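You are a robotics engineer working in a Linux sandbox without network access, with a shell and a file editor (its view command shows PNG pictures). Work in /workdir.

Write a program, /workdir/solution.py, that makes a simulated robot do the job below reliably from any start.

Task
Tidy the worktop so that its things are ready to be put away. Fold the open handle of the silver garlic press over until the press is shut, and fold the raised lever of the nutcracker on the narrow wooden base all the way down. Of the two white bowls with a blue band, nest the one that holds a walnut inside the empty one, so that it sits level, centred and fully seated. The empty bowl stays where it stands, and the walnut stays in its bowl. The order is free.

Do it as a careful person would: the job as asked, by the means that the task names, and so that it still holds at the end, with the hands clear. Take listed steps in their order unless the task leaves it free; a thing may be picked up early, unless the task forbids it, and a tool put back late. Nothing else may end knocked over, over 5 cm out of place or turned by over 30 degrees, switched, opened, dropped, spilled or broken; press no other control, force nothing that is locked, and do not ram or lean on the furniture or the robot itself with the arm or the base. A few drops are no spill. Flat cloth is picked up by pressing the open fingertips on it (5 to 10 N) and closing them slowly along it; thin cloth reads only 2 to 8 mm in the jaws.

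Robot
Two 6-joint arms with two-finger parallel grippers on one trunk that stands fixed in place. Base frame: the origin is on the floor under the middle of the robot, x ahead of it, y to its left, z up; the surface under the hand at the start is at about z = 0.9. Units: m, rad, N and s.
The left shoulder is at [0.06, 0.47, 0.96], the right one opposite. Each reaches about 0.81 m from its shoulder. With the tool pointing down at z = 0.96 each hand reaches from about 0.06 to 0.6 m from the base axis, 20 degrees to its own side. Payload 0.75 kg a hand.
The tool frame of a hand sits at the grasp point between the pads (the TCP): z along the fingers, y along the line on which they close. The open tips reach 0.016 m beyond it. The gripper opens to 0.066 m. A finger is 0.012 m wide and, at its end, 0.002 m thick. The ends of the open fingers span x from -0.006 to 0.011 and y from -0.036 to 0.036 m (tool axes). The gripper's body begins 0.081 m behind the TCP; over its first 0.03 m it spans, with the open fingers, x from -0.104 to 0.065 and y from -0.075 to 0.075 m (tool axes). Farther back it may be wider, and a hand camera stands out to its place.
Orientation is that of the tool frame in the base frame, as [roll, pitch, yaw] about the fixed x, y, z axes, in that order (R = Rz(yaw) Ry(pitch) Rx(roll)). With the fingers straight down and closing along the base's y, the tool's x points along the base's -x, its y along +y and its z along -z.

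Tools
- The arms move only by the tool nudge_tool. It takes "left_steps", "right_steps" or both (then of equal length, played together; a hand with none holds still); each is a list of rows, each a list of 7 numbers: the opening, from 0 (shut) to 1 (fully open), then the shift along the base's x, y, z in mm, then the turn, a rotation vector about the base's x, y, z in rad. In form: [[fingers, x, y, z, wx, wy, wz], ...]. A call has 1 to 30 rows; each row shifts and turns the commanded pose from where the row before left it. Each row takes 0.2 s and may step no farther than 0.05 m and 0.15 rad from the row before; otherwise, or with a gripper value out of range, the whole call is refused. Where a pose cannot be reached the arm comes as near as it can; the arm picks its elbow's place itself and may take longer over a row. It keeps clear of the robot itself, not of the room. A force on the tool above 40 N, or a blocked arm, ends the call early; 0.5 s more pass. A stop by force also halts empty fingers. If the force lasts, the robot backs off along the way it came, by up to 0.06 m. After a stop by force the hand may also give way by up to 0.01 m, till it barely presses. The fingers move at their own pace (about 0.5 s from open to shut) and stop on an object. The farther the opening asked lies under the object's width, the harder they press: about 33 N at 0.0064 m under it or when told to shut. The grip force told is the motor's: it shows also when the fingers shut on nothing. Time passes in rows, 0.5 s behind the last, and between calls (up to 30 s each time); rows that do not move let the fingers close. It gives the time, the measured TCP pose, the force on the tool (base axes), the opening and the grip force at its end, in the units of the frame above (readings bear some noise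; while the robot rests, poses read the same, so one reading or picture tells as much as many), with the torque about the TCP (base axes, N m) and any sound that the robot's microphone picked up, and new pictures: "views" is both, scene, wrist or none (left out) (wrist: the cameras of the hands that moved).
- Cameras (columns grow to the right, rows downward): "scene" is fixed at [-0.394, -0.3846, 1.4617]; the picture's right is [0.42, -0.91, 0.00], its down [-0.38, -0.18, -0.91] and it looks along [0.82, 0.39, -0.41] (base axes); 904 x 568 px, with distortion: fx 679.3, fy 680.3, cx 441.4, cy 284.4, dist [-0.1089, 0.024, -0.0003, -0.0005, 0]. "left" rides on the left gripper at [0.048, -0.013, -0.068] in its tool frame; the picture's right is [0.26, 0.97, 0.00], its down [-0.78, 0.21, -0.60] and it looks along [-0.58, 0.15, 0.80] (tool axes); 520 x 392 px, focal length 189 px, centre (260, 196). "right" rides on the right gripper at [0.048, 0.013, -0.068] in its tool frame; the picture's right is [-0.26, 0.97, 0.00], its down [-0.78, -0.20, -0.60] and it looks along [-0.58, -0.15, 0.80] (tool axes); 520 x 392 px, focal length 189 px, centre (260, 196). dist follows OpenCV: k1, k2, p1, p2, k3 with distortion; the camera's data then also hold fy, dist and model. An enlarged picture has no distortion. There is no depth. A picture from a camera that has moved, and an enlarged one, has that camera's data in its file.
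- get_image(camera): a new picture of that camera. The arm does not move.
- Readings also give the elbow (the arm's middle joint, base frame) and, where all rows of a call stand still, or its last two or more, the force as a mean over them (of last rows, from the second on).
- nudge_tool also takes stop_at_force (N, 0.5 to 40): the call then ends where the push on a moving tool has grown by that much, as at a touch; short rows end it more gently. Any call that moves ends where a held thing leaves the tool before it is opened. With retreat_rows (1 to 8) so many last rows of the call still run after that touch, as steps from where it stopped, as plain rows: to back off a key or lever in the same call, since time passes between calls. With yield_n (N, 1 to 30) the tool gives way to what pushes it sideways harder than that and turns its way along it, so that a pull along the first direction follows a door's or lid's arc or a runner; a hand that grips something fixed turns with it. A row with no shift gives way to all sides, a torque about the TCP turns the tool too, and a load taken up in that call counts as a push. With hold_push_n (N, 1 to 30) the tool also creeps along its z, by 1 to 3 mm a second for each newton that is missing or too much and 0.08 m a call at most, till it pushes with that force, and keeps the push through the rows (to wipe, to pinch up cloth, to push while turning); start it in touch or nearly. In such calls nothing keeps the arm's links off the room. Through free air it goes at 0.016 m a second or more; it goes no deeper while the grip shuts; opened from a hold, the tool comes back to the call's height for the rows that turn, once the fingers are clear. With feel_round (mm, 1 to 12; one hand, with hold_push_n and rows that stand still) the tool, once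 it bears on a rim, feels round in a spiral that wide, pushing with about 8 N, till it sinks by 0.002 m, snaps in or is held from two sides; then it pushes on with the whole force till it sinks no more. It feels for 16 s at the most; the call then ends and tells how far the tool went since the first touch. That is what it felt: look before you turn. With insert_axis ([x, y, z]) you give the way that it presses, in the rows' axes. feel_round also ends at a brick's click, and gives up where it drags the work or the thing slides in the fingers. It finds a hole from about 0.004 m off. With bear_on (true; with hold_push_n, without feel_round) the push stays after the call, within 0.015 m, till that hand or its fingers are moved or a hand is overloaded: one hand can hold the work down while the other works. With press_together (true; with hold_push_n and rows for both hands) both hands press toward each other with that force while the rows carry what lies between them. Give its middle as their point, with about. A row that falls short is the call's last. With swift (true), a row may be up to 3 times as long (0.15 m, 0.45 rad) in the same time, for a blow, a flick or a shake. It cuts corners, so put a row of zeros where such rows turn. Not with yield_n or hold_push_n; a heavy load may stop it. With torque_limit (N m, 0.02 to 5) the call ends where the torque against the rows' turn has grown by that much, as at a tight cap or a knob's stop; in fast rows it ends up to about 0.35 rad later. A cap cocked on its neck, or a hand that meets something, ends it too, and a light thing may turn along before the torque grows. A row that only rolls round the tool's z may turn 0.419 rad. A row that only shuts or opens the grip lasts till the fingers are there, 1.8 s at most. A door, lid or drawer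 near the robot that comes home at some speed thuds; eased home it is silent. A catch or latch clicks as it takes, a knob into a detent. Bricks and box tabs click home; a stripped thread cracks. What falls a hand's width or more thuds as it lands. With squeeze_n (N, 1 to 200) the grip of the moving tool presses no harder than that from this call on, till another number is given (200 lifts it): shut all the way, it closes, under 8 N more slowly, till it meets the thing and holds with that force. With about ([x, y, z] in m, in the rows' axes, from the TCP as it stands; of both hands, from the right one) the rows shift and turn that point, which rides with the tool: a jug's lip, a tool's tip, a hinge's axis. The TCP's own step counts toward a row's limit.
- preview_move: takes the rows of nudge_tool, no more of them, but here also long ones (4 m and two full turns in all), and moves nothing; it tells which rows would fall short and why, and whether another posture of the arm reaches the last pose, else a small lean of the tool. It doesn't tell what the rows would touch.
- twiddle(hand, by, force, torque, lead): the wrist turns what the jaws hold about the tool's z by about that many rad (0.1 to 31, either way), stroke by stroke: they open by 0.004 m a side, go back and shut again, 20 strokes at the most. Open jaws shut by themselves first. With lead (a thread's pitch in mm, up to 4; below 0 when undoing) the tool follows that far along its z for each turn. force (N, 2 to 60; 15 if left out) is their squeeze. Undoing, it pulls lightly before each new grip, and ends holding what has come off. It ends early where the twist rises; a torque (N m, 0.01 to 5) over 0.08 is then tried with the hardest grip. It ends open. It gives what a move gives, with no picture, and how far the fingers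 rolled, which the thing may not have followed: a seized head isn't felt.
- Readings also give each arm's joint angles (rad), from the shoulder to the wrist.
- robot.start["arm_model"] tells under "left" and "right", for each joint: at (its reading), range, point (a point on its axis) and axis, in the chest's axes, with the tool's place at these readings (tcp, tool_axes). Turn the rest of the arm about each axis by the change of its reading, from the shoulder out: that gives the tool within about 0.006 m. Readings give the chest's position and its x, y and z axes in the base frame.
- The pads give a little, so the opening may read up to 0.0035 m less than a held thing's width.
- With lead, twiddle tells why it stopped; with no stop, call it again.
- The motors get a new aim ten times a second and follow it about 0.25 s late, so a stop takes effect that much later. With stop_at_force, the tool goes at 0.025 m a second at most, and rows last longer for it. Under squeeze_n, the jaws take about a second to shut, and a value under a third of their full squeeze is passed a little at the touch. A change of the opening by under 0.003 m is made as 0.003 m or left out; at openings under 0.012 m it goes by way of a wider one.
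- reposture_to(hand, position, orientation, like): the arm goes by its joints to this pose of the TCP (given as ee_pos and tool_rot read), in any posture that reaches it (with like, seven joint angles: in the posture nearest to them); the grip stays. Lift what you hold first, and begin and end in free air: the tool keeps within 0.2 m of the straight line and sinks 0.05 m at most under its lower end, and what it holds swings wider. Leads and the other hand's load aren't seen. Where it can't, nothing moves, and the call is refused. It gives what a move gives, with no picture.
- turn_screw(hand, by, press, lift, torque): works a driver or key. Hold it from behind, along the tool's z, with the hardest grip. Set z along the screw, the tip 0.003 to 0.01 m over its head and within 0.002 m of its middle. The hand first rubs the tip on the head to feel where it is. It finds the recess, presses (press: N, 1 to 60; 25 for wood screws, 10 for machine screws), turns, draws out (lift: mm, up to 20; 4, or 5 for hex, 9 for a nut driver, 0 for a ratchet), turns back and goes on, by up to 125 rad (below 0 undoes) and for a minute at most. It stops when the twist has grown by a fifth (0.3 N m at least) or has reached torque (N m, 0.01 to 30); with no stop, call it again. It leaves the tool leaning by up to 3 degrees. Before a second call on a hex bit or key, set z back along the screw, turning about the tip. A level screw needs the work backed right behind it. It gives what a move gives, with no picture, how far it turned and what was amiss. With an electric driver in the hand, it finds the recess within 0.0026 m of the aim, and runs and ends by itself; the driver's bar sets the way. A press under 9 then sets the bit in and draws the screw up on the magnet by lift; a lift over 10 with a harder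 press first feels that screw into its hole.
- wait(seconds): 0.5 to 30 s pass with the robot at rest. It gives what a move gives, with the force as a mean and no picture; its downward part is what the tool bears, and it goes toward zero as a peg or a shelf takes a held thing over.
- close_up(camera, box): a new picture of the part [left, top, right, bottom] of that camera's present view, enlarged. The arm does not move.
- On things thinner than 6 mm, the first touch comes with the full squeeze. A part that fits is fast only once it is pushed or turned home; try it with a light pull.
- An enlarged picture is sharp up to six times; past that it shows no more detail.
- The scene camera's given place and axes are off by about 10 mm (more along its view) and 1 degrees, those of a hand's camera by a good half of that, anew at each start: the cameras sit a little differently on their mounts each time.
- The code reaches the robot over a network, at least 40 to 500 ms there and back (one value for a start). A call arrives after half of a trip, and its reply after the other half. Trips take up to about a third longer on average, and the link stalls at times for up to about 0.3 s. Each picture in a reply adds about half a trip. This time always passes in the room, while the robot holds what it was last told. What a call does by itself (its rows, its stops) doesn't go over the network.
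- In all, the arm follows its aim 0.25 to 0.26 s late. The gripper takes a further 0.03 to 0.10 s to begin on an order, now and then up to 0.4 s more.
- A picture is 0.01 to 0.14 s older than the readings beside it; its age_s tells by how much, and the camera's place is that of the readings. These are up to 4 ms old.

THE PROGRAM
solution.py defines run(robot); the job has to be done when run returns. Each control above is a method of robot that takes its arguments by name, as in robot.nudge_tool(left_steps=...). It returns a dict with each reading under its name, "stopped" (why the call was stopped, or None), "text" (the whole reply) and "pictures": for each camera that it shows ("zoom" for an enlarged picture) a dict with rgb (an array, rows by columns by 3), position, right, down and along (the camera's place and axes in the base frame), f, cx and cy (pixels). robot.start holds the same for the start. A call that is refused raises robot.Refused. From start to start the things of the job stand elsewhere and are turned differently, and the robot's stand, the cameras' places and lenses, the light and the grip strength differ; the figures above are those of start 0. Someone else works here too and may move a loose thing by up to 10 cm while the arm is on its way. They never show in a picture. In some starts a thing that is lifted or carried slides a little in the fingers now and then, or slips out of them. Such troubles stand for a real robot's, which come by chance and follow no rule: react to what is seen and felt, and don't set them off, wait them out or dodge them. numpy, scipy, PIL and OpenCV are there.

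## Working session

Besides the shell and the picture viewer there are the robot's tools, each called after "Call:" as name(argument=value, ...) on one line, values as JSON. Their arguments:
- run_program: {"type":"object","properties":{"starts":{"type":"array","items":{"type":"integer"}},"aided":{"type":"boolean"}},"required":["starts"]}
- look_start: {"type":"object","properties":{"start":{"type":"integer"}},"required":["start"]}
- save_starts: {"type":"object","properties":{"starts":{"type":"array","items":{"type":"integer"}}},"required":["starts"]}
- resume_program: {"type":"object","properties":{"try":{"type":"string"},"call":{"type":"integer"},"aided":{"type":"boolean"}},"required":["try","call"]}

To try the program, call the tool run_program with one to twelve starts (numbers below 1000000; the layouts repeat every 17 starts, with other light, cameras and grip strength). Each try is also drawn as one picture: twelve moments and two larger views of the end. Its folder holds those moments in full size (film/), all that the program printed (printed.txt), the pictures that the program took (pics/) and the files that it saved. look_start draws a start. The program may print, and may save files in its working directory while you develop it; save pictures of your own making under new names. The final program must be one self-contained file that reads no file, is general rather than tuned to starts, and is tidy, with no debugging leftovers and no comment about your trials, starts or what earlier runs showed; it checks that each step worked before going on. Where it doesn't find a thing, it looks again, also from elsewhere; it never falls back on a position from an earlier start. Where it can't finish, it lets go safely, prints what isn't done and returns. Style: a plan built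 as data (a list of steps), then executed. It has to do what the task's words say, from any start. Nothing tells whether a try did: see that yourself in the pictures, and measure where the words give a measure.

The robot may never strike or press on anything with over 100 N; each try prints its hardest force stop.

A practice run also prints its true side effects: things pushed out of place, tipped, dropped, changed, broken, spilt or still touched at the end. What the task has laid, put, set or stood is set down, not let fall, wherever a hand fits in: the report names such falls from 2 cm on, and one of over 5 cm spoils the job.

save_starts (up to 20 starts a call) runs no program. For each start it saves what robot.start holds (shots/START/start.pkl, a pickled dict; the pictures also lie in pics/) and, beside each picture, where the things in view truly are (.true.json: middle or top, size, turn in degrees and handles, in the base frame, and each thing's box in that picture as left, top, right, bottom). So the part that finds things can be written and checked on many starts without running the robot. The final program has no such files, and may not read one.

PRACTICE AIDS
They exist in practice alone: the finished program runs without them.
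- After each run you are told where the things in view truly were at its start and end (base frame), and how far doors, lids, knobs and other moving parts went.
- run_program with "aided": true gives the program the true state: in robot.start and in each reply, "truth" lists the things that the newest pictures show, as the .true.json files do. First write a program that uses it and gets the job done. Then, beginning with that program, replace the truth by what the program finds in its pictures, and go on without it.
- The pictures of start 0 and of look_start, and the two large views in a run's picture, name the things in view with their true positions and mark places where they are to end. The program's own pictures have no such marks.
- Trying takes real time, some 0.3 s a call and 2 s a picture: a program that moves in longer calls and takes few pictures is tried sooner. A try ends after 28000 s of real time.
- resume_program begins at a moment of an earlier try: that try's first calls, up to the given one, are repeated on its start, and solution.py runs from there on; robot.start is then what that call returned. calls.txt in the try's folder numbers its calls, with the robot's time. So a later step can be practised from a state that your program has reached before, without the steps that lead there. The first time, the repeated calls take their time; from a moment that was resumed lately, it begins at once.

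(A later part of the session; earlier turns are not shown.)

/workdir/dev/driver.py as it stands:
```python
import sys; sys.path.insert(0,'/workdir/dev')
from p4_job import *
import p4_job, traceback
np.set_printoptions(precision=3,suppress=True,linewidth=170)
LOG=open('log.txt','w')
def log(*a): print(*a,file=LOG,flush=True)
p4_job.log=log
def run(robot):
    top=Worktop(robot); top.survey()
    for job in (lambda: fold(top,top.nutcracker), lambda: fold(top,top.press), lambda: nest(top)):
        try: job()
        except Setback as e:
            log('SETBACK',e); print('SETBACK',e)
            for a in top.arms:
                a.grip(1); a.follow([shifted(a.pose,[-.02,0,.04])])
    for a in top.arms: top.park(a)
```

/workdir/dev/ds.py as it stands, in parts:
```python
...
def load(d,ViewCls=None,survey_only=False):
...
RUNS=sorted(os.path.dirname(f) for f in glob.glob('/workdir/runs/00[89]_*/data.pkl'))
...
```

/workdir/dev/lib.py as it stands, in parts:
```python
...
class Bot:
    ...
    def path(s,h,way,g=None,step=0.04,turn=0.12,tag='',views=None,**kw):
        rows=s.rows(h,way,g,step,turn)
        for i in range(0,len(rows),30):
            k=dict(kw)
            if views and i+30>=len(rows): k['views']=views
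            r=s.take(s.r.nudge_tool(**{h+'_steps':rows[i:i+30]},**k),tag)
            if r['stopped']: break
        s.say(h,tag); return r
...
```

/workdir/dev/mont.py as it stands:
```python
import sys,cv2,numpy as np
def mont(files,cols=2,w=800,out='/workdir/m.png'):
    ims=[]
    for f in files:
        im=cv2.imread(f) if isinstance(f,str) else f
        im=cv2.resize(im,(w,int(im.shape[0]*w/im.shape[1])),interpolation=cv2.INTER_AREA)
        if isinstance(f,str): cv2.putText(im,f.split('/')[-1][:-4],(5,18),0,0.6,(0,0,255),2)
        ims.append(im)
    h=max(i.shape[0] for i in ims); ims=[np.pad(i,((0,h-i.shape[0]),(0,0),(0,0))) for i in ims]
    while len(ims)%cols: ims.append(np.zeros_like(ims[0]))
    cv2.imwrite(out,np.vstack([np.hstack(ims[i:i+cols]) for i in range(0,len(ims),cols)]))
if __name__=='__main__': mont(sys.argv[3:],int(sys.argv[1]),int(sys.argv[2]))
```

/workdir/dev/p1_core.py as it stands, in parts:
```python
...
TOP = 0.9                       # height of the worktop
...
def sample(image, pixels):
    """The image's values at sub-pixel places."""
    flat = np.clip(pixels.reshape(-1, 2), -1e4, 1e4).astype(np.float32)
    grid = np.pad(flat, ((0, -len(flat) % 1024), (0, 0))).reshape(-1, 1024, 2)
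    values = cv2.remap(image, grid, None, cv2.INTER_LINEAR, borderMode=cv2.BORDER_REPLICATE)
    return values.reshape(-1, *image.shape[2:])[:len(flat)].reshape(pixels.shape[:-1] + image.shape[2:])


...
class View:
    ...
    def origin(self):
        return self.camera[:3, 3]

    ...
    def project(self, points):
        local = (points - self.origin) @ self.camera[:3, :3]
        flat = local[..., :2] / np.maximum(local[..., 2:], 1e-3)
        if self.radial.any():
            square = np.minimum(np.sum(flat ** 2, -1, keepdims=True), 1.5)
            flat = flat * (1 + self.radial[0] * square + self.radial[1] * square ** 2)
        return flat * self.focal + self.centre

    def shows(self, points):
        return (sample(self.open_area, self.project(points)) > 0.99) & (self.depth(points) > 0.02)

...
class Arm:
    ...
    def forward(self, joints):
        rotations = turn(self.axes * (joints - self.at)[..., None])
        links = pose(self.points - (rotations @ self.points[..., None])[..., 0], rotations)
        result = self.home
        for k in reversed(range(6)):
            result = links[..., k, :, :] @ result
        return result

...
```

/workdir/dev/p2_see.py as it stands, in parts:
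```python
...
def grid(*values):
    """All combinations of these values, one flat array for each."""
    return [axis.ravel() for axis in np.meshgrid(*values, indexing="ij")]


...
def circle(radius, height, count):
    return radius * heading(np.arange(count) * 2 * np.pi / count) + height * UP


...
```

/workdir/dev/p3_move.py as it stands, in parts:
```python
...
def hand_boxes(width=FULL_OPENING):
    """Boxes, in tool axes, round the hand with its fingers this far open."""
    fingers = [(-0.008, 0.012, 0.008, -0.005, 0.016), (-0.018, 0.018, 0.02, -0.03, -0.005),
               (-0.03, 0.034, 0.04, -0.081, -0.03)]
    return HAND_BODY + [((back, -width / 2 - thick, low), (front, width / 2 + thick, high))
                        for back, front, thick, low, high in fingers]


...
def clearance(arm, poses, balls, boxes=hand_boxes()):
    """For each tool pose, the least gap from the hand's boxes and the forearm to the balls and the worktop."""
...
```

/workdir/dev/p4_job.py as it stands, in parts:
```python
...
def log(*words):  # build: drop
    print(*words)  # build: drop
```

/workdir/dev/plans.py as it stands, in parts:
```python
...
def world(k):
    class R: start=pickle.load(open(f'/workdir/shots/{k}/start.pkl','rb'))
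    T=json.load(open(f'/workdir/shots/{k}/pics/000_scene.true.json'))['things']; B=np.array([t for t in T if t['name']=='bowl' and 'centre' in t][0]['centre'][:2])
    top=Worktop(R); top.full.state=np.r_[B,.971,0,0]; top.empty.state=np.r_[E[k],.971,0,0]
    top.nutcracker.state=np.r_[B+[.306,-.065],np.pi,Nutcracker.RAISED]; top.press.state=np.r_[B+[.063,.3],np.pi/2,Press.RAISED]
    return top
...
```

View /workdir/runs/014_start118/film.png

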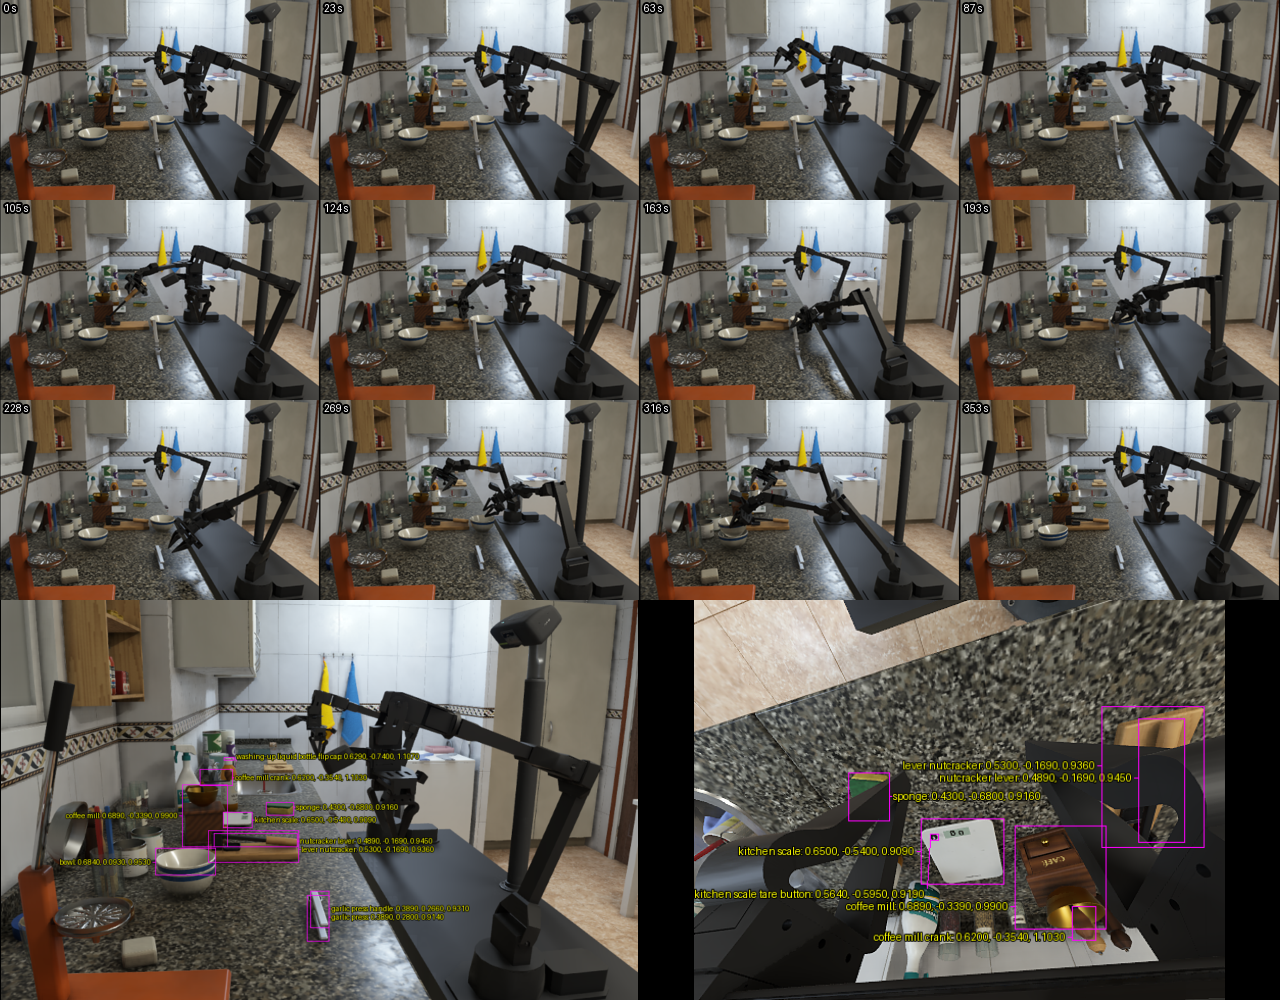

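```bash
cd /workdir; python3 - <<'E'
import json,glob
for k in range(17):
    out=set()
    for f in glob.glob(f'shots/{k}/pics/*.true.json'):
        for t in json.load(open(f))['things']:
            if 'bowl' in t['name']: out.add(json.dumps({a:b for a,b in t.items() if a not in('box',)}))
    if k in (1,2,5,9,16): print(k,*out,sep='\n   ')
E
ls runs/014_start103; cat runs/014_start103/printed.txt | head -5; ls runs/014_start103/pics | tail -3
```

```text
1
   {"name": "bowl", "centre": [0.427, -0.251, 0.935], "size": [0.14, 0.14, 0.071], "yaw": -90.0, "tilt": 0, "foot_top_z": [0.9, 0.971]}
2
   {"name": "bowl", "centre": [0.377, -0.192, 0.935], "size": [0.14, 0.14, 0.071], "yaw": -90.0, "tilt": 0, "foot_top_z": [0.9, 0.971]}
5
   {"name": "bowl", "centre": [0.327, -0.162, 0.935], "size": [0.14, 0.14, 0.071], "yaw": -90.0, "tilt": 0, "foot_top_z": [0.9, 0.971]}
9
   {"name": "bowl", "centre": [0.309, -0.105, 0.935], "size": [0.14, 0.14, 0.071], "yaw": -90.0, "tilt": 0, "foot_top_z": [0.9, 0.971]}
16
   {"name": "bowl", "centre": [0.327, -0.104, 0.935], "size": [0.14, 0.14, 0.071], "yaw": -90.0, "tilt": 0, "foot_top_z": [0.9, 0.971]}
calls.txt
film
film.png
log.txt
pics
printed.txt
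rec.pkl
solution.py
SETBACK the garlic press no longer shows where it was
165_left.png
171_left.json
171_left.png
```

```bash
cd /workdir; cp solution.py dev/driver.py; tail -32 runs/014_start103/calls.txt | tr '\n' ';'; cat > solution.py <<'E'
import numpy as np
np.set_printoptions(precision=1,suppress=True,linewidth=170)
def run(robot):
    def bowls():
        r=robot.get_image(camera='left'); T=r['truth']; T=T if isinstance(T,list) else T['things']
        b=sorted([t for t in T if 'bowl' in t['name'] and 'centre' in t],key=lambda t:-t['centre'][2])
        return r,b
    r,b=bowls(); print(b)
    z=[0]*7
    for k in range(16):
        for i in range(14):
            z0=r['right_ee_pos'][2]
            r=robot.nudge_tool(right_steps=[[0,0,0,-4,0,0,0],z])
            if i>3 and z0-r['right_ee_pos'][2]<0.001: break
        r,b=bowls(); print(i,[(t['centre'],t['yaw'],t['tilt']) for t in b])
        ab=(np.array(b[0]['centre'])-r['right_ee_pos'])*[1,1,0]
        r=robot.nudge_tool(right_steps=[[0,0,0,(i+1)*2,0,0,0]]*2+[z] if k else [[0,0,0,14,0,0,0]]*2+[z])
        r=robot.nudge_tool(right_steps=[[0,0,0,0,0,0,0.04],z],about=ab.tolist())
E
```

```text
117 207.9 s get_image;118 209.3 s nudge_tool;119 209.5 s get_image;120 211.0 s nudge_tool;121 211.2 s get_image;122 212.6 s nudge_tool;123 212.7 s get_image;124 214.2 s nudge_tool;125 214.3 s get_image;126 215.6 s nudge_tool;127 215.7 s get_image;128 216.9 s nudge_tool;129 217.1 s get_image;130 218.3 s nudge_tool;131 218.4 s get_image;132 219.7 s nudge_tool;133 219.8 s get_image;134 221.1 s nudge_tool;135 221.2 s get_image;136 222.4 s nudge_tool;137 222.6 s get_image;138 222.9 s get_image;139 225.3 s nudge_tool;140 225.4 s get_image;141 226.9 s nudge_tool;142 228.3 s nudge_tool;143 230.1 s nudge_tool;144 231.4 s nudge_tool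;145 231.5 s get_image;146 238.3 s nudge_tool;147 239.6 s nudge_tool;148 244.8 s nudge_tool;
```

Call:
resume_program(try="runs/014_start103", call=125, aided=true)

```text
start 103: the program crashed; ended at 215 s after 1 calls; force stops 0; side effects: mixing bowl is still touched; mixing bowl does not stay where it was left; picture: runs/015_start103/film.png
truly, at the start (base frame, m): garlic press handle middle [0.49, -0.012, 0.966], turned to 150.0 degrees (shut 0.0, open 150.0); nutcracker lever middle [0.708, -0.316, 1.105], turned to -79.9 degrees (shut -80.0, open 7.0); bowl middle [0.427, -0.251, 0.935], turned -90.0 degrees; walnut middle [0.426, -0.262, 0.918], turned -91.0 degrees; coffee mill crank middle [0.71, -0.502, 1.103], turned to 0.0 degrees (shut 0.0, open 360.0); lever nutcracker middle [0.63, -0.316, 0.936], turned -90.0 degrees
truly, at the end (base frame, m): garlic press handle middle [0.49, -0.012, 0.966], turned to 150.0 degrees (shut 0.0, open 150.0); nutcracker lever middle [0.589, -0.316, 0.945], turned to 7.0 degrees (shut -80.0, open 7.0); bowl middle [0.665, -0.142, 0.975], turned -89.0 degrees; walnut middle [0.663, -0.154, 0.957], turned -91.0 degrees; bowl middle [0.666, -0.146, 0.935], turned -7.0 degrees; lever nutcracker middle [0.63, -0.316, 0.936], turned -90.0 degrees; garlic press middle [0.49, 0.133, 0.914], turned -90.0 degrees; open paint tin middle [0.93, -0.306, 0.942], turned -80.0 degrees; open varnish tin middle [0.95, -0.186, 0.942], turned -80.0 degrees; coffee mill crank middle [0.71, -0.502, 1.103], turned to 0.0 degrees (shut 0.0, open 360.0); coffee mill middle [0.78, -0.49, 0.99], turned -80.0 degrees; coffee mill drawer middle [0.77, -0.492, 0.929], slid to 0.0 (shut 0.0, open 0.075); wide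 brush middle [0.958, -0.056, 1.011], turned -90.0 degrees; brush jar middle [0.97, -0.056, 0.955], turned -90.0 degrees; narrow brush middle [0.982, -0.056, 1.011], turned -90.0 degrees; wax tin middle [0.93, 0.084, 0.915], turned -90.0 degrees
truly, parts that move: garlic press handle turns from 0 (shut) to 150 (open) degrees: 150 at the start, 150 to 150 on the way, 150 at the end; nutcracker lever turns from -80 (shut) to 7 (open) degrees: -79.9 at the start, -79.9 to 7 on the way, 7 at the end; coffee mill crank turns from 0 (shut) to 360 (open) degrees: 0 at the start, 0 to 0 on the way, 0 at the end; top linen drawer slides from 0 (shut) to 400 (open) mm: 0 at the start, 0 to 0 on the way, 0 at the end; coffee mill drawer slides from 0 (shut) to 75 (open) mm: 0 at the start, 0 to 0 on the way, 0 at the end; kitchen scale tare button slides from 0 (shut) to 2 (open) mm: -0 at the start, -0 to -0 on the way, -0 at the end; pepper mill top turns from 0 (shut) to 360 (open) degrees: -0 at the start, -0 to -0 on the way, -0 at the end; salt mill top turns from 0 (shut) to 360 (open) degrees: -0 at the start, -0 to -0 on the way, -0 at the end
[{'name': 'bowl', 'centre': [0.665, -0.142, 0.975], 'size': [0.14, 0.14, 0.071], 'yaw': -89.0, 'tilt': 1, 'foot_top_z': [0.938, 1.012]}, {'name': 'bowl', 'centre': [0.666, -0.146, 0.935], 'size': [0.14, 0.14, 0.071], 'yaw': -7.0, 'tilt': 0, 'foot_top_z': [0.9, 0.971]}]
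Traceback (most recent call last):
  File "solution.py", line 12, in run
    z0=r['right_ee_pos'][2]
       ~^^^^^^^^^^^^^^^^
KeyError: 'right_ee_pos'
```

```bash
cd /workdir; sed -i 's/r,b=bowls(); print(b)/r=robot.start/; s/r,b=bowls(); print(i/_,b=bowls(); print(i/' solution.py
```

```text
(no output)
```

Call:
resume_program(try="runs/014_start103", call=124, aided=true)

```text
start 103: the program ran to its end; ended at 356 s after 147 calls; force stops 0; side effects: mixing bowl is still touched; picture: runs/016_start103/film.png
truly, at the start (base frame, m): garlic press handle middle [0.49, -0.012, 0.966], turned to 150.0 degrees (shut 0.0, open 150.0); nutcracker lever middle [0.708, -0.316, 1.105], turned to -79.9 degrees (shut -80.0, open 7.0); bowl middle [0.427, -0.251, 0.935], turned -90.0 degrees; walnut middle [0.426, -0.262, 0.918], turned -91.0 degrees; coffee mill crank middle [0.71, -0.502, 1.103], turned to 0.0 degrees (shut 0.0, open 360.0); lever nutcracker middle [0.63, -0.316, 0.936], turned -90.0 degrees
truly, at the end (base frame, m): garlic press handle middle [0.49, -0.012, 0.966], turned to 150.0 degrees (shut 0.0, open 150.0); nutcracker lever middle [0.589, -0.316, 0.945], turned to 7.0 degrees (shut -80.0, open 7.0); bowl middle [0.664, -0.142, 0.976], turned -53.0 degrees; walnut middle [0.67, -0.152, 0.958], turned -54.0 degrees; bowl middle [0.666, -0.144, 0.935], turned 34.0 degrees; lever nutcracker middle [0.63, -0.316, 0.936], turned -90.0 degrees; garlic press middle [0.49, 0.133, 0.914], turned -90.0 degrees; open paint tin middle [0.93, -0.306, 0.942], turned -80.0 degrees; open varnish tin middle [0.95, -0.186, 0.942], turned -80.0 degrees; coffee mill middle [0.78, -0.49, 0.99], turned -80.0 degrees; coffee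 mill drawer middle [0.77, -0.492, 0.929], slid to 0.0 (shut 0.0, open 0.075); coffee mill crank middle [0.71, -0.502, 1.103], turned to 0.0 degrees (shut 0.0, open 360.0); wide brush middle [0.958, -0.056, 1.011], turned -90.0 degrees; brush jar middle [0.97, -0.056, 0.955], turned -90.0 degrees; wax tin middle [0.93, 0.084, 0.915], turned -90.0 degrees; coffee bean jar middle [1.0, -0.47, 0.955], turned -90.0 degrees
truly, parts that move: garlic press handle turns from 0 (shut) to 150 (open) degrees: 150 at the start, 150 to 150 on the way, 150 at the end; nutcracker lever turns from -80 (shut) to 7 (open) degrees: -79.9 at the start, -79.9 to 7 on the way, 7 at the end; coffee mill crank turns from 0 (shut) to 360 (open) degrees: 0 at the start, 0 to 0 on the way, 0 at the end; top linen drawer slides from 0 (shut) to 400 (open) mm: 0 at the start, 0 to 0 on the way, 0 at the end; coffee mill drawer slides from 0 (shut) to 75 (open) mm: 0 at the start, 0 to 0 on the way, 0 at the end; kitchen scale tare button slides from 0 (shut) to 2 (open) mm: -0 at the start, -0 to -0 on the way, -0 at the end; pepper mill top turns from 0 (shut) to 360 (open) degrees: -0 at the start, -0 to -0 on the way, -0 at the end; salt mill top turns from 0 (shut) to 360 (open) degrees: -0 at the start, -0 to -0 on the way, -0 at the end
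6 [([0.667, -0.144, 0.959], -89.0, 2), ([0.666, -0.144, 0.935], -4.0, 0)]
4 [([0.666, -0.143, 0.959], -87.0, 1), ([0.666, -0.143, 0.935], -2.0, 0)]
4 [([0.666, -0.142, 0.957], -84.0, 1), ([0.666, -0.143, 0.935], 3.0, 0)]
4 [([0.666, -0.142, 0.955], -82.0, 2), ([0.666, -0.142, 0.936], 7.0, 0)]
4 [([0.666, -0.142, 0.953], -80.0, 1), ([0.666, -0.142, 0.935], 10.0, 0)]
4 [([0.666, -0.142, 0.953], -78.0, 1), ([0.666, -0.142, 0.935], 12.0, 0)]
4 [([0.666, -0.142, 0.953], -76.0, 1), ([0.666, -0.142, 0.935], 14.0, 0)]
5 [([0.667, -0.142, 0.954], -73.0, 1), ([0.667, -0.142, 0.935], 16.0, 0)]
4 [([0.666, -0.142, 0.955], -71.0, 1), ([0.666, -0.142, 0.935], 18.0, 0)]
5 [([0.666, -0.142, 0.954], -69.0, 1), ([0.666, -0.143, 0.935], 21.0, 0)]
4 [([0.666, -0.142, 0.956], -66.0, 1), ([0.665, -0.143, 0.935], 23.0, 0)]
7 [([0.667, -0.142, 0.954], -64.0, 2), ([0.667, -0.143, 0.935], 25.0, 0)]
6 [([0.667, -0.143, 0.956], -62.0, 1), ([0.666, -0.143, 0.935], 26.0, 0)]
7 [([0.667, -0.143, 0.956], -60.0, 2), ([0.667, -0.143, 0.935], 29.0, 0)]
8 [([0.668, -0.143, 0.955], -58.0, 2), ([0.667, -0.143, 0.935], 32.0, 0)]
7 [([0.667, -0.143, 0.957], -55.0, 2), ([0.667, -0.144, 0.935], 33.0, 0)]
```

```bash
cd /workdir
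cat runs/013_start107/pics/199_zoom.json; echo; cat runs/013_start107/pics/190_left.json; echo; python3 - <<'E'
import pickle,numpy as np
np.set_printoptions(precision=0,suppress=True,linewidth=170)
import matplotlib; matplotlib.use('Agg'); import matplotlib.pyplot as plt
fig,ax=plt.subplots(3,7,figsize=(20,9))
for row,r in enumerate((118,111,103)):
    R=pickle.load(open(f'runs/014_start{r}/rec.pkl','rb'))
    for side,c in (('left','r'),('right','b')):
        S=[x for x in R if x['side']==side]
        e=np.array([x['cmd']-x['read'] for x in S]); q=np.array([x['q'] for x in S]); dq=np.diff(q,axis=0,prepend=q[:1])
        n=np.array([x['n'] for x in S])
        for j in range(6):
            ax[row,j].scatter(np.arcsinh(dq[:,j]*200),e[:,j]*1000,c=c,s=np.where(n>8,30,6)); ax[row,j].grid(True)
        ax[row,6].scatter([x['span'] for x in S],[np.linalg.norm(x['f']) for x in S],c=c,s=6)
plt.tight_layout(); plt.savefig('m.png',dpi=80)
E
```

```text
{"position": [0.4396, 0.2016, 1.1194], "right": [0.491, 0.5431, -0.6811], "down": [0.5879, 0.3703, 0.7192], "along": [0.6429, -0.7535, -0.1375], "f": 436.6, "cx": 260.0, "cy": 452.0, "age_s": 0.024}
{"position": [0.4394, 0.2018, 1.1198], "right": [0.4914, 0.5431, -0.6808], "down": [0.5874, 0.3704, 0.7196], "along": [0.643, -0.7535, -0.1369], "f": 189.3, "cx": 260.0, "cy": 196.0, "age_s": 0.027}Traceback (most recent call last):
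  File "<stdin>", line 3, in <module>
ModuleNotFoundError: No module named 'matplotlib'
```

View /workdir/m.png

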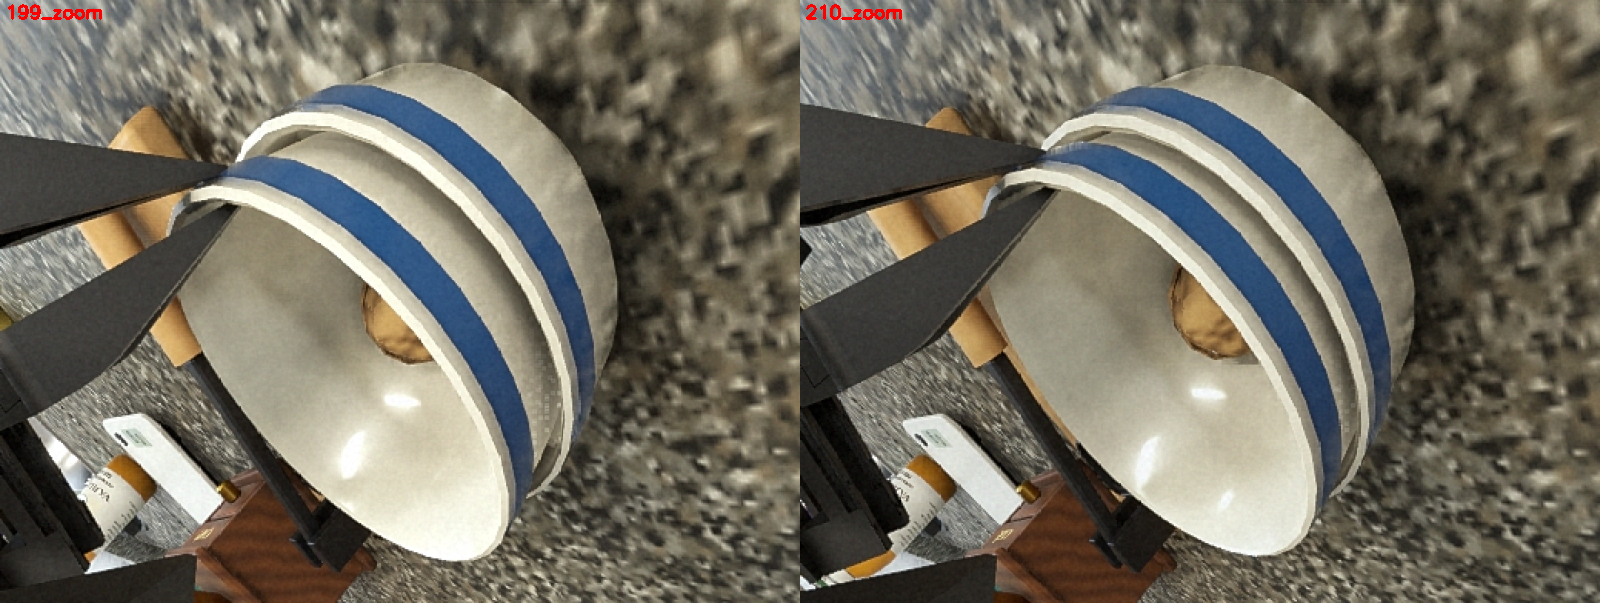

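```bash
cd /workdir; cat > dev/lag.py <<'E'
import pickle,numpy as np,sys
np.set_printoptions(precision=0,suppress=True,linewidth=170)
for r in sys.argv[1:]:
    R=pickle.load(open(f'{r}/rec.pkl','rb'))
    for side in ('left','right'):
        S=[x for x in R if x['side']==side]
        e=np.array([x['cmd']-x['read'] for x in S])*1000; q=np.array([x['q'] for x in S]); dq=np.diff(q,axis=0,prepend=q[:1])*1000
        n=np.array([x['n'] for x in S])
        s=''
        for j in range(6):
            up=e[(dq[:,j]>3)&(n<8),j]; dn=e[(dq[:,j]<-3)&(n<8),j]
            s+=' | '+' '.join('%3.0f±%2.0f'%(np.median(v),1.48*np.median(abs(v-np.median(v)))) if len(v) else '   -  ' for v in(dn,up))
        print(r[-3:],side[0],s)
    sp=np.array([x['span'] for x in R]); f=np.array([np.linalg.norm(x['f']) for x in R])
    print('   force by span',[(a,round(f[(sp>=a)&(sp<a+.02)].max(initial=0))) for a in (.3,.4,.44,.48,.5,.52,.54,.56,.58)])
E
python3 dev/lag.py runs/014_start1*
```

```text
103 l  |  -1± 1   7± 0 | -44± 2   7± 0 | -31± 5  -9± 0 | -21± 3  -4± 9 |  11± 4  17± 1 |   3± 9  19± 3
103 r  |  -4± 2   2± 1 | -36± 7   1± 6 | -25± 5  -4±11 |  12±15  20± 7 |  -2± 2  12± 5 | -14±12  -8± 9
   force by span [(0.3, 15), (0.4, 0), (0.44, 20), (0.48, 22), (0.5, 25), (0.52, 26), (0.54, 31), (0.56, 34), (0.58, 0)]
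111 l  |  -1± 5  13± 3 | -31±20  -1± 3 | -22± 5   7±13 | -11±19   2±11 |  -5± 9   3±11 |   3± 9  24±13
111 r  |  -7± 1  -4± 2 | -33± 9  14± 2 |  -0± 7  -4±11 |  18±25  30± 7 |  -6±18  17± 3 | -31± 7  -7± 8
   force by span [(0.3, 13), (0.4, 17), (0.44, 18), (0.48, 21), (0.5, 25), (0.52, 25), (0.54, 25), (0.56, 31), (0.58, 0)]
118 l  |  -3± 3   5± 1 | -39±16  -5± 4 | -19±14   9±11 | -20± 9   4±20 |  -7± 7   9± 7 |  -6± 7  19± 7
118 r  |  -6± 1  -1± 1 | -37± 9   6± 3 |  -5± 3   4±12 |  10±11  27± 7 |  -3±10  12± 6 | -29± 8 -13± 5
   force by span [(0.3, 14), (0.4, 15), (0.44, 18), (0.48, 21), (0.5, 24), (0.52, 26), (0.54, 27), (0.56, 37), (0.58, 36)]
```

```bash
cd /workdir; cat > dev/c1.py <<'E'
import sys,time; sys.path.insert(0,'/workdir/dev')
from ds import *
from p4_job import *
import p4_job; p4_job.log=lambda *a:None
from mont import mont
from scipy.ndimage import distance_transform_edt, map_coordinates
LOW=np.array([0.1,-0.9]); FINE=0.0025
def bare(views):
    xs,ys=np.arange(LOW[0],1.1,FINE),np.arange(LOW[1],0.9,FINE)
    floor=np.stack(np.meshgrid(xs,ys,[TOP],indexing='ij'),-1)[:,:,0]
    G=[]
    for v in views:
        g=np.log(sample(v.grey,v.project(floor))+12)
        g=cv2.GaussianBlur(g,(0,0),0.9)-cv2.GaussianBlur(g,(0,0),2.5)
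        g=g/np.sqrt(cv2.blur(g*g,(5,5))+1e-4)
        G.append(g*v.shows(floor))
    out=[]
    for i,g in enumerate(G):
        out.append(np.max([cv2.blur(g*h,(13,13)) for j,h in enumerate(G) if j!=i],0))
    return np.array(out)
if __name__=='__main__':
  ims=[]
  for d in RUNS[:8:2]:
    A,V,T=load(d,survey_only=True); V=[v for v in V if v.tag=='survey']; t=time.time(); o=bare(V); print(time.time()-t,len(V))
    ims.append(cv2.cvtColor(np.clip(o.max(0)*255,0,255).astype(np.uint8)[::-1,::-1],cv2.COLOR_GRAY2BGR))
  mont(ims,2,720)
E
python3 dev/c1.py
```

```text
0.9642016887664795 12
0.814594030380249 12
0.8426501750946045 12
0.8137438297271729 12
```

View /workdir/m.png

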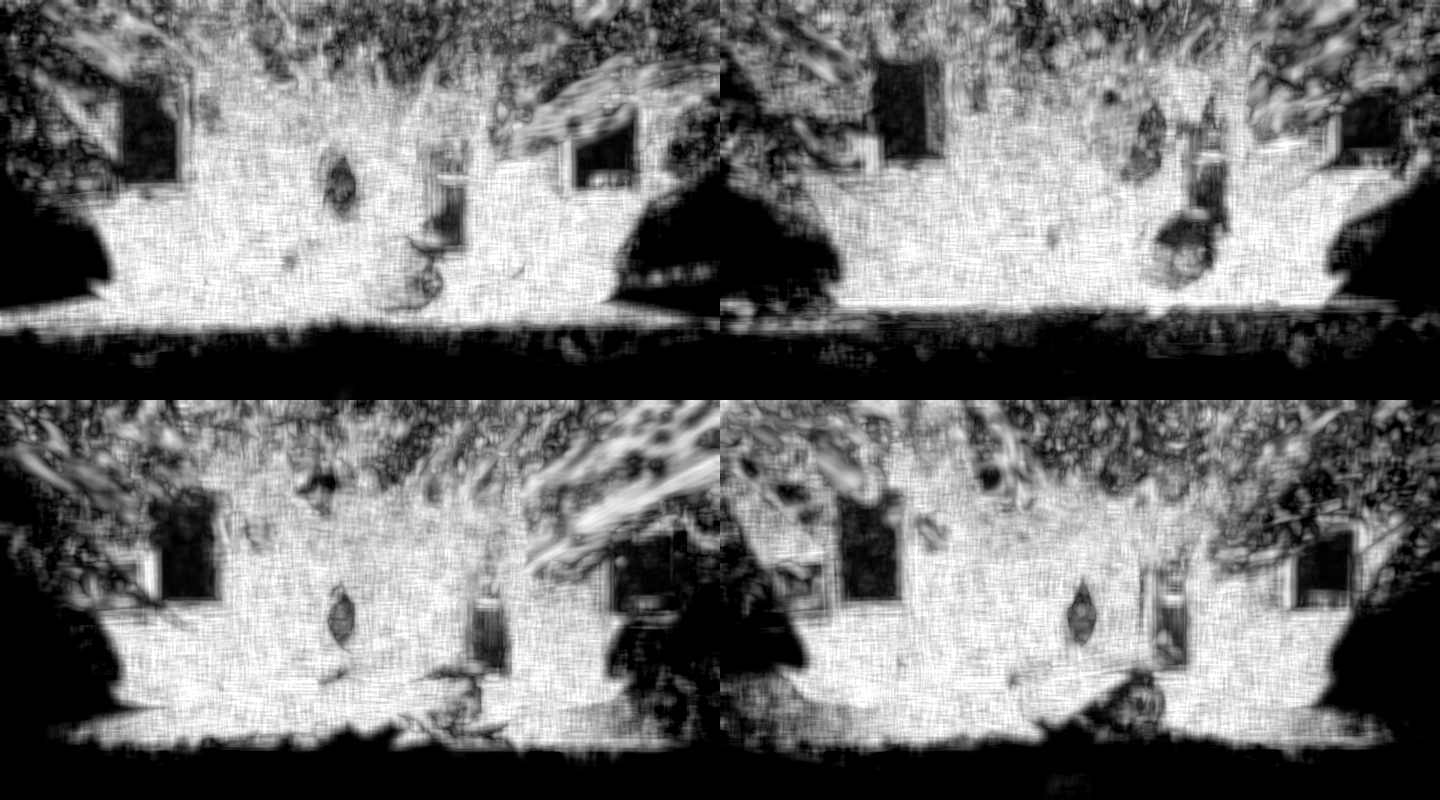

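```bash
cd /workdir; cat > dev/c1.py <<'E'
import sys,time; sys.path.insert(0,'/workdir/dev')
from ds import *
from p4_job import *
import p4_job; p4_job.log=lambda *a:None
from mont import mont
from scipy.ndimage import distance_transform_edt, map_coordinates
LOW=np.array([0.1,-0.9]); FINE=0.0025
def bare(views):
    xs,ys=np.arange(LOW[0],1.1,FINE),np.arange(LOW[1],0.9,FINE)
    floor=np.stack(np.meshgrid(xs,ys,[TOP],indexing='ij'),-1)[:,:,0]
    G=[]
    for v in views:
        g=np.log(sample(v.grey,v.project(floor))+12)
        g=cv2.GaussianBlur(g,(0,0),0.9)-cv2.GaussianBlur(g,(0,0),2.)
        g=g/np.sqrt(cv2.blur(g*g,(5,5))+2e-4)
        G.append(g*v.shows(floor))
    out=[]
    for v,g in zip(views,G):
        out.append(np.max([cv2.blur(g*h,(13,13)) for w,h in zip(views,G) if np.linalg.norm(v.origin-w.origin)>0.15],0))
    return np.array(out)
if __name__=='__main__':
  ims=[]
  for d in RUNS[:8:2]:
    A,V,T=load(d,survey_only=True); V=[v for v in V if v.tag=='survey']; t=time.time(); o=bare(V)
    M=(o>0.5).astype(np.uint8); M=[cv2.morphologyEx(m,cv2.MORPH_OPEN,np.ones((7,7))) for m in M]
    cells=np.stack(np.meshgrid(np.arange(.1,1.1,.02),np.arange(-.9,.9,.02),TOP+np.arange(0,.26,.02),indexing='ij'),-1)
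    free=np.zeros(cells.shape[:-1],bool)
    for v,m in zip(V,M):
        g=v.origin+(cells-v.origin)*(v.origin[2]-TOP)/np.maximum(v.origin[2]-cells[...,2:],1e-3)
        free|=sample(np.pad(m,1).astype(np.float32),((g[...,:2]-LOW)/FINE+1)[...,::-1])>0.5
    h=(~np.logical_or.accumulate(free,2)).sum(2)
    a=cv2.cvtColor((np.max(M,0)*255)[::-1,::-1],cv2.COLOR_GRAY2BGR)
    b=cv2.applyColorMap(cv2.resize((h*19).astype(np.uint8),None,fx=8,fy=8,interpolation=cv2.INTER_NEAREST)[::-1,::-1],cv2.COLORMAP_JET)
    for p in (T['N'],T['B'],T['N']+[.045,-.17,0],T['G']):
        cv2.circle(b,(int(720-(p[1]+.9)/FINE-4),int(400-(p[0]-.1)/FINE-4)),5,(255,255,255),2)
    ims+=[a,b]
  mont(ims,4,500)
E
python3 dev/c1.py
```

```text
(no output)
```

View /workdir/m.png

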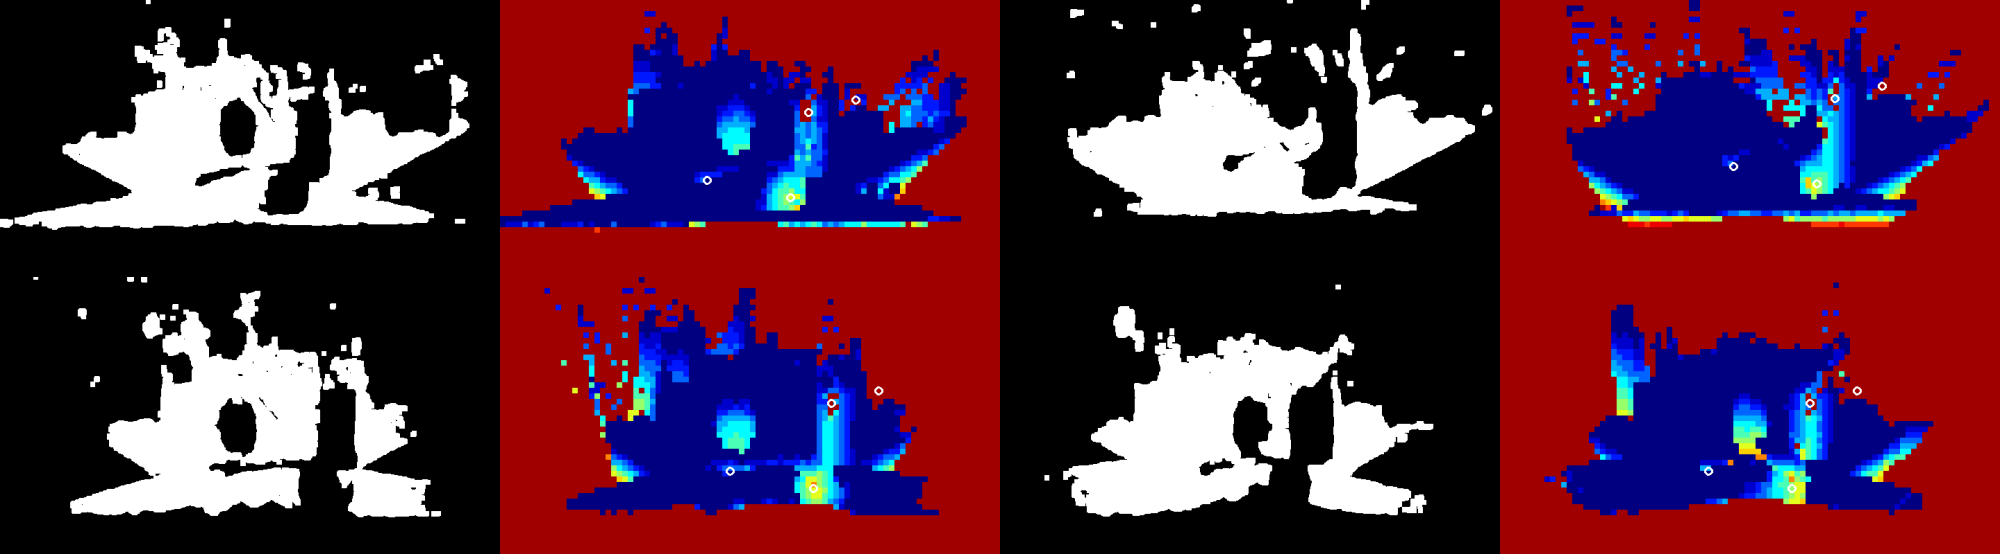

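```bash
cd /workdir; cat > dev/c2.py <<'E'
import sys,pickle; sys.path.insert(0,'/workdir/dev')
from plans import *
for run,lay,knob in (('014_start118',16,(.61,-.352)),('014_start103',1,(.71,-.502)),('014_start111',9,(.61,-.402))):
    top=world(lay); a=top.arms[1]; R=[x for x in pickle.load(open(f'runs/{run}/rec.pkl','rb')) if x['side']=='right']
    mill=np.array([[*knob,1.11,.02],[knob[0]+.07,knob[1]+.012,1.06,.05],[knob[0]+.07,knob[1]+.012,.96,.075]])
    last=None
    for k,x in enumerate(R):
        P=a.forward(x['read']); g=clearance(a,P[None],mill,hand_boxes())[0]
        if x['n']>6 and last is not None:
            W=a.forward(np.linspace(last,x['read'],20)); gw=clearance(a,W,mill).min()
            if min(g,gw)<.06: print(run,k,'n',x['n'],P[:3,3],P[:3,2],'end gap %.3f straight way %.3f'%(g,gw))
        elif g<.03 and P[2,3]>1.05: print(run,k,P[:3,3],'%.3f'%g)
        last=x['read']
E
python3 dev/c2.py
```

```text
014_start118 6 n 49 [ 0.57 -0.22  1.18] [ 0.48  0.77 -0.43] end gap 0.016 straight way 0.016
014_start118 7 [ 0.57 -0.22  1.18] 0.015
014_start118 8 [ 0.6  -0.17  1.15] -0.002
014_start118 9 [ 0.61 -0.16  1.15] 0.001
014_start118 10 [ 0.6  -0.16  1.15] 0.002
014_start118 11 [ 0.6  -0.16  1.15] 0.002
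014_start118 12 [ 0.6  -0.16  1.15] 0.002
014_start118 13 [ 0.6  -0.16  1.15] 0.002
014_start118 14 [ 0.6  -0.16  1.14] -0.003
014_start118 15 [ 0.58 -0.16  1.15] 0.013
014_start118 16 [ 0.56 -0.16  1.14] 0.019
014_start118 17 [ 0.55 -0.16  1.14] 0.023
014_start118 38 n 17 [ 0.52 -0.25  1.01] [-0.21  0.64 -0.74] end gap -0.041 straight way -0.041
014_start118 39 n 12 [ 0.31 -0.46  1.15] [-0.02  0.01 -1.  ] end gap 0.216 straight way -0.041
014_start103 6 n 57 [ 0.66 -0.35  1.15] [ 0.62  0.78 -0.04] end gap 0.028 straight way 0.004
014_start103 7 [ 0.66 -0.36  1.15] 0.026
014_start103 8 [ 0.66 -0.36  1.16] 0.026
014_start103 9 [ 0.71 -0.3   1.15] 0.024
014_start103 10 [ 0.71 -0.3   1.15] 0.023
014_start103 11 [ 0.71 -0.3   1.16] 0.023
014_start103 12 [ 0.71 -0.3   1.16] 0.022
014_start103 13 [ 0.7  -0.3   1.13] 0.028
014_start103 38 n 24 [ 0.6  -0.39  1.02] [ 0.19  0.36 -0.91] end gap 0.053 straight way 0.024
014_start103 39 n 17 [ 0.3  -0.47  1.15] [-0.03 -0.01 -1.  ] end gap 0.237 straight way 0.053
014_start111 6 n 35 [ 0.55 -0.22  1.19] [ 0.44  0.75 -0.5 ] end gap 0.047 straight way 0.047
014_start111 37 n 17 [ 0.51 -0.25  1.  ] [-0.21  0.63 -0.75] end gap -0.020 straight way -0.020
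014_start111 38 n 11 [ 0.51 -0.23  1.06] [ 0.06  0.34 -0.94] end gap 0.058 straight way -0.020
014_start111 39 n 21 [ 0.31 -0.47  1.16] [ 0.03  0.01 -1.  ] end gap 0.218 straight way 0.054
```

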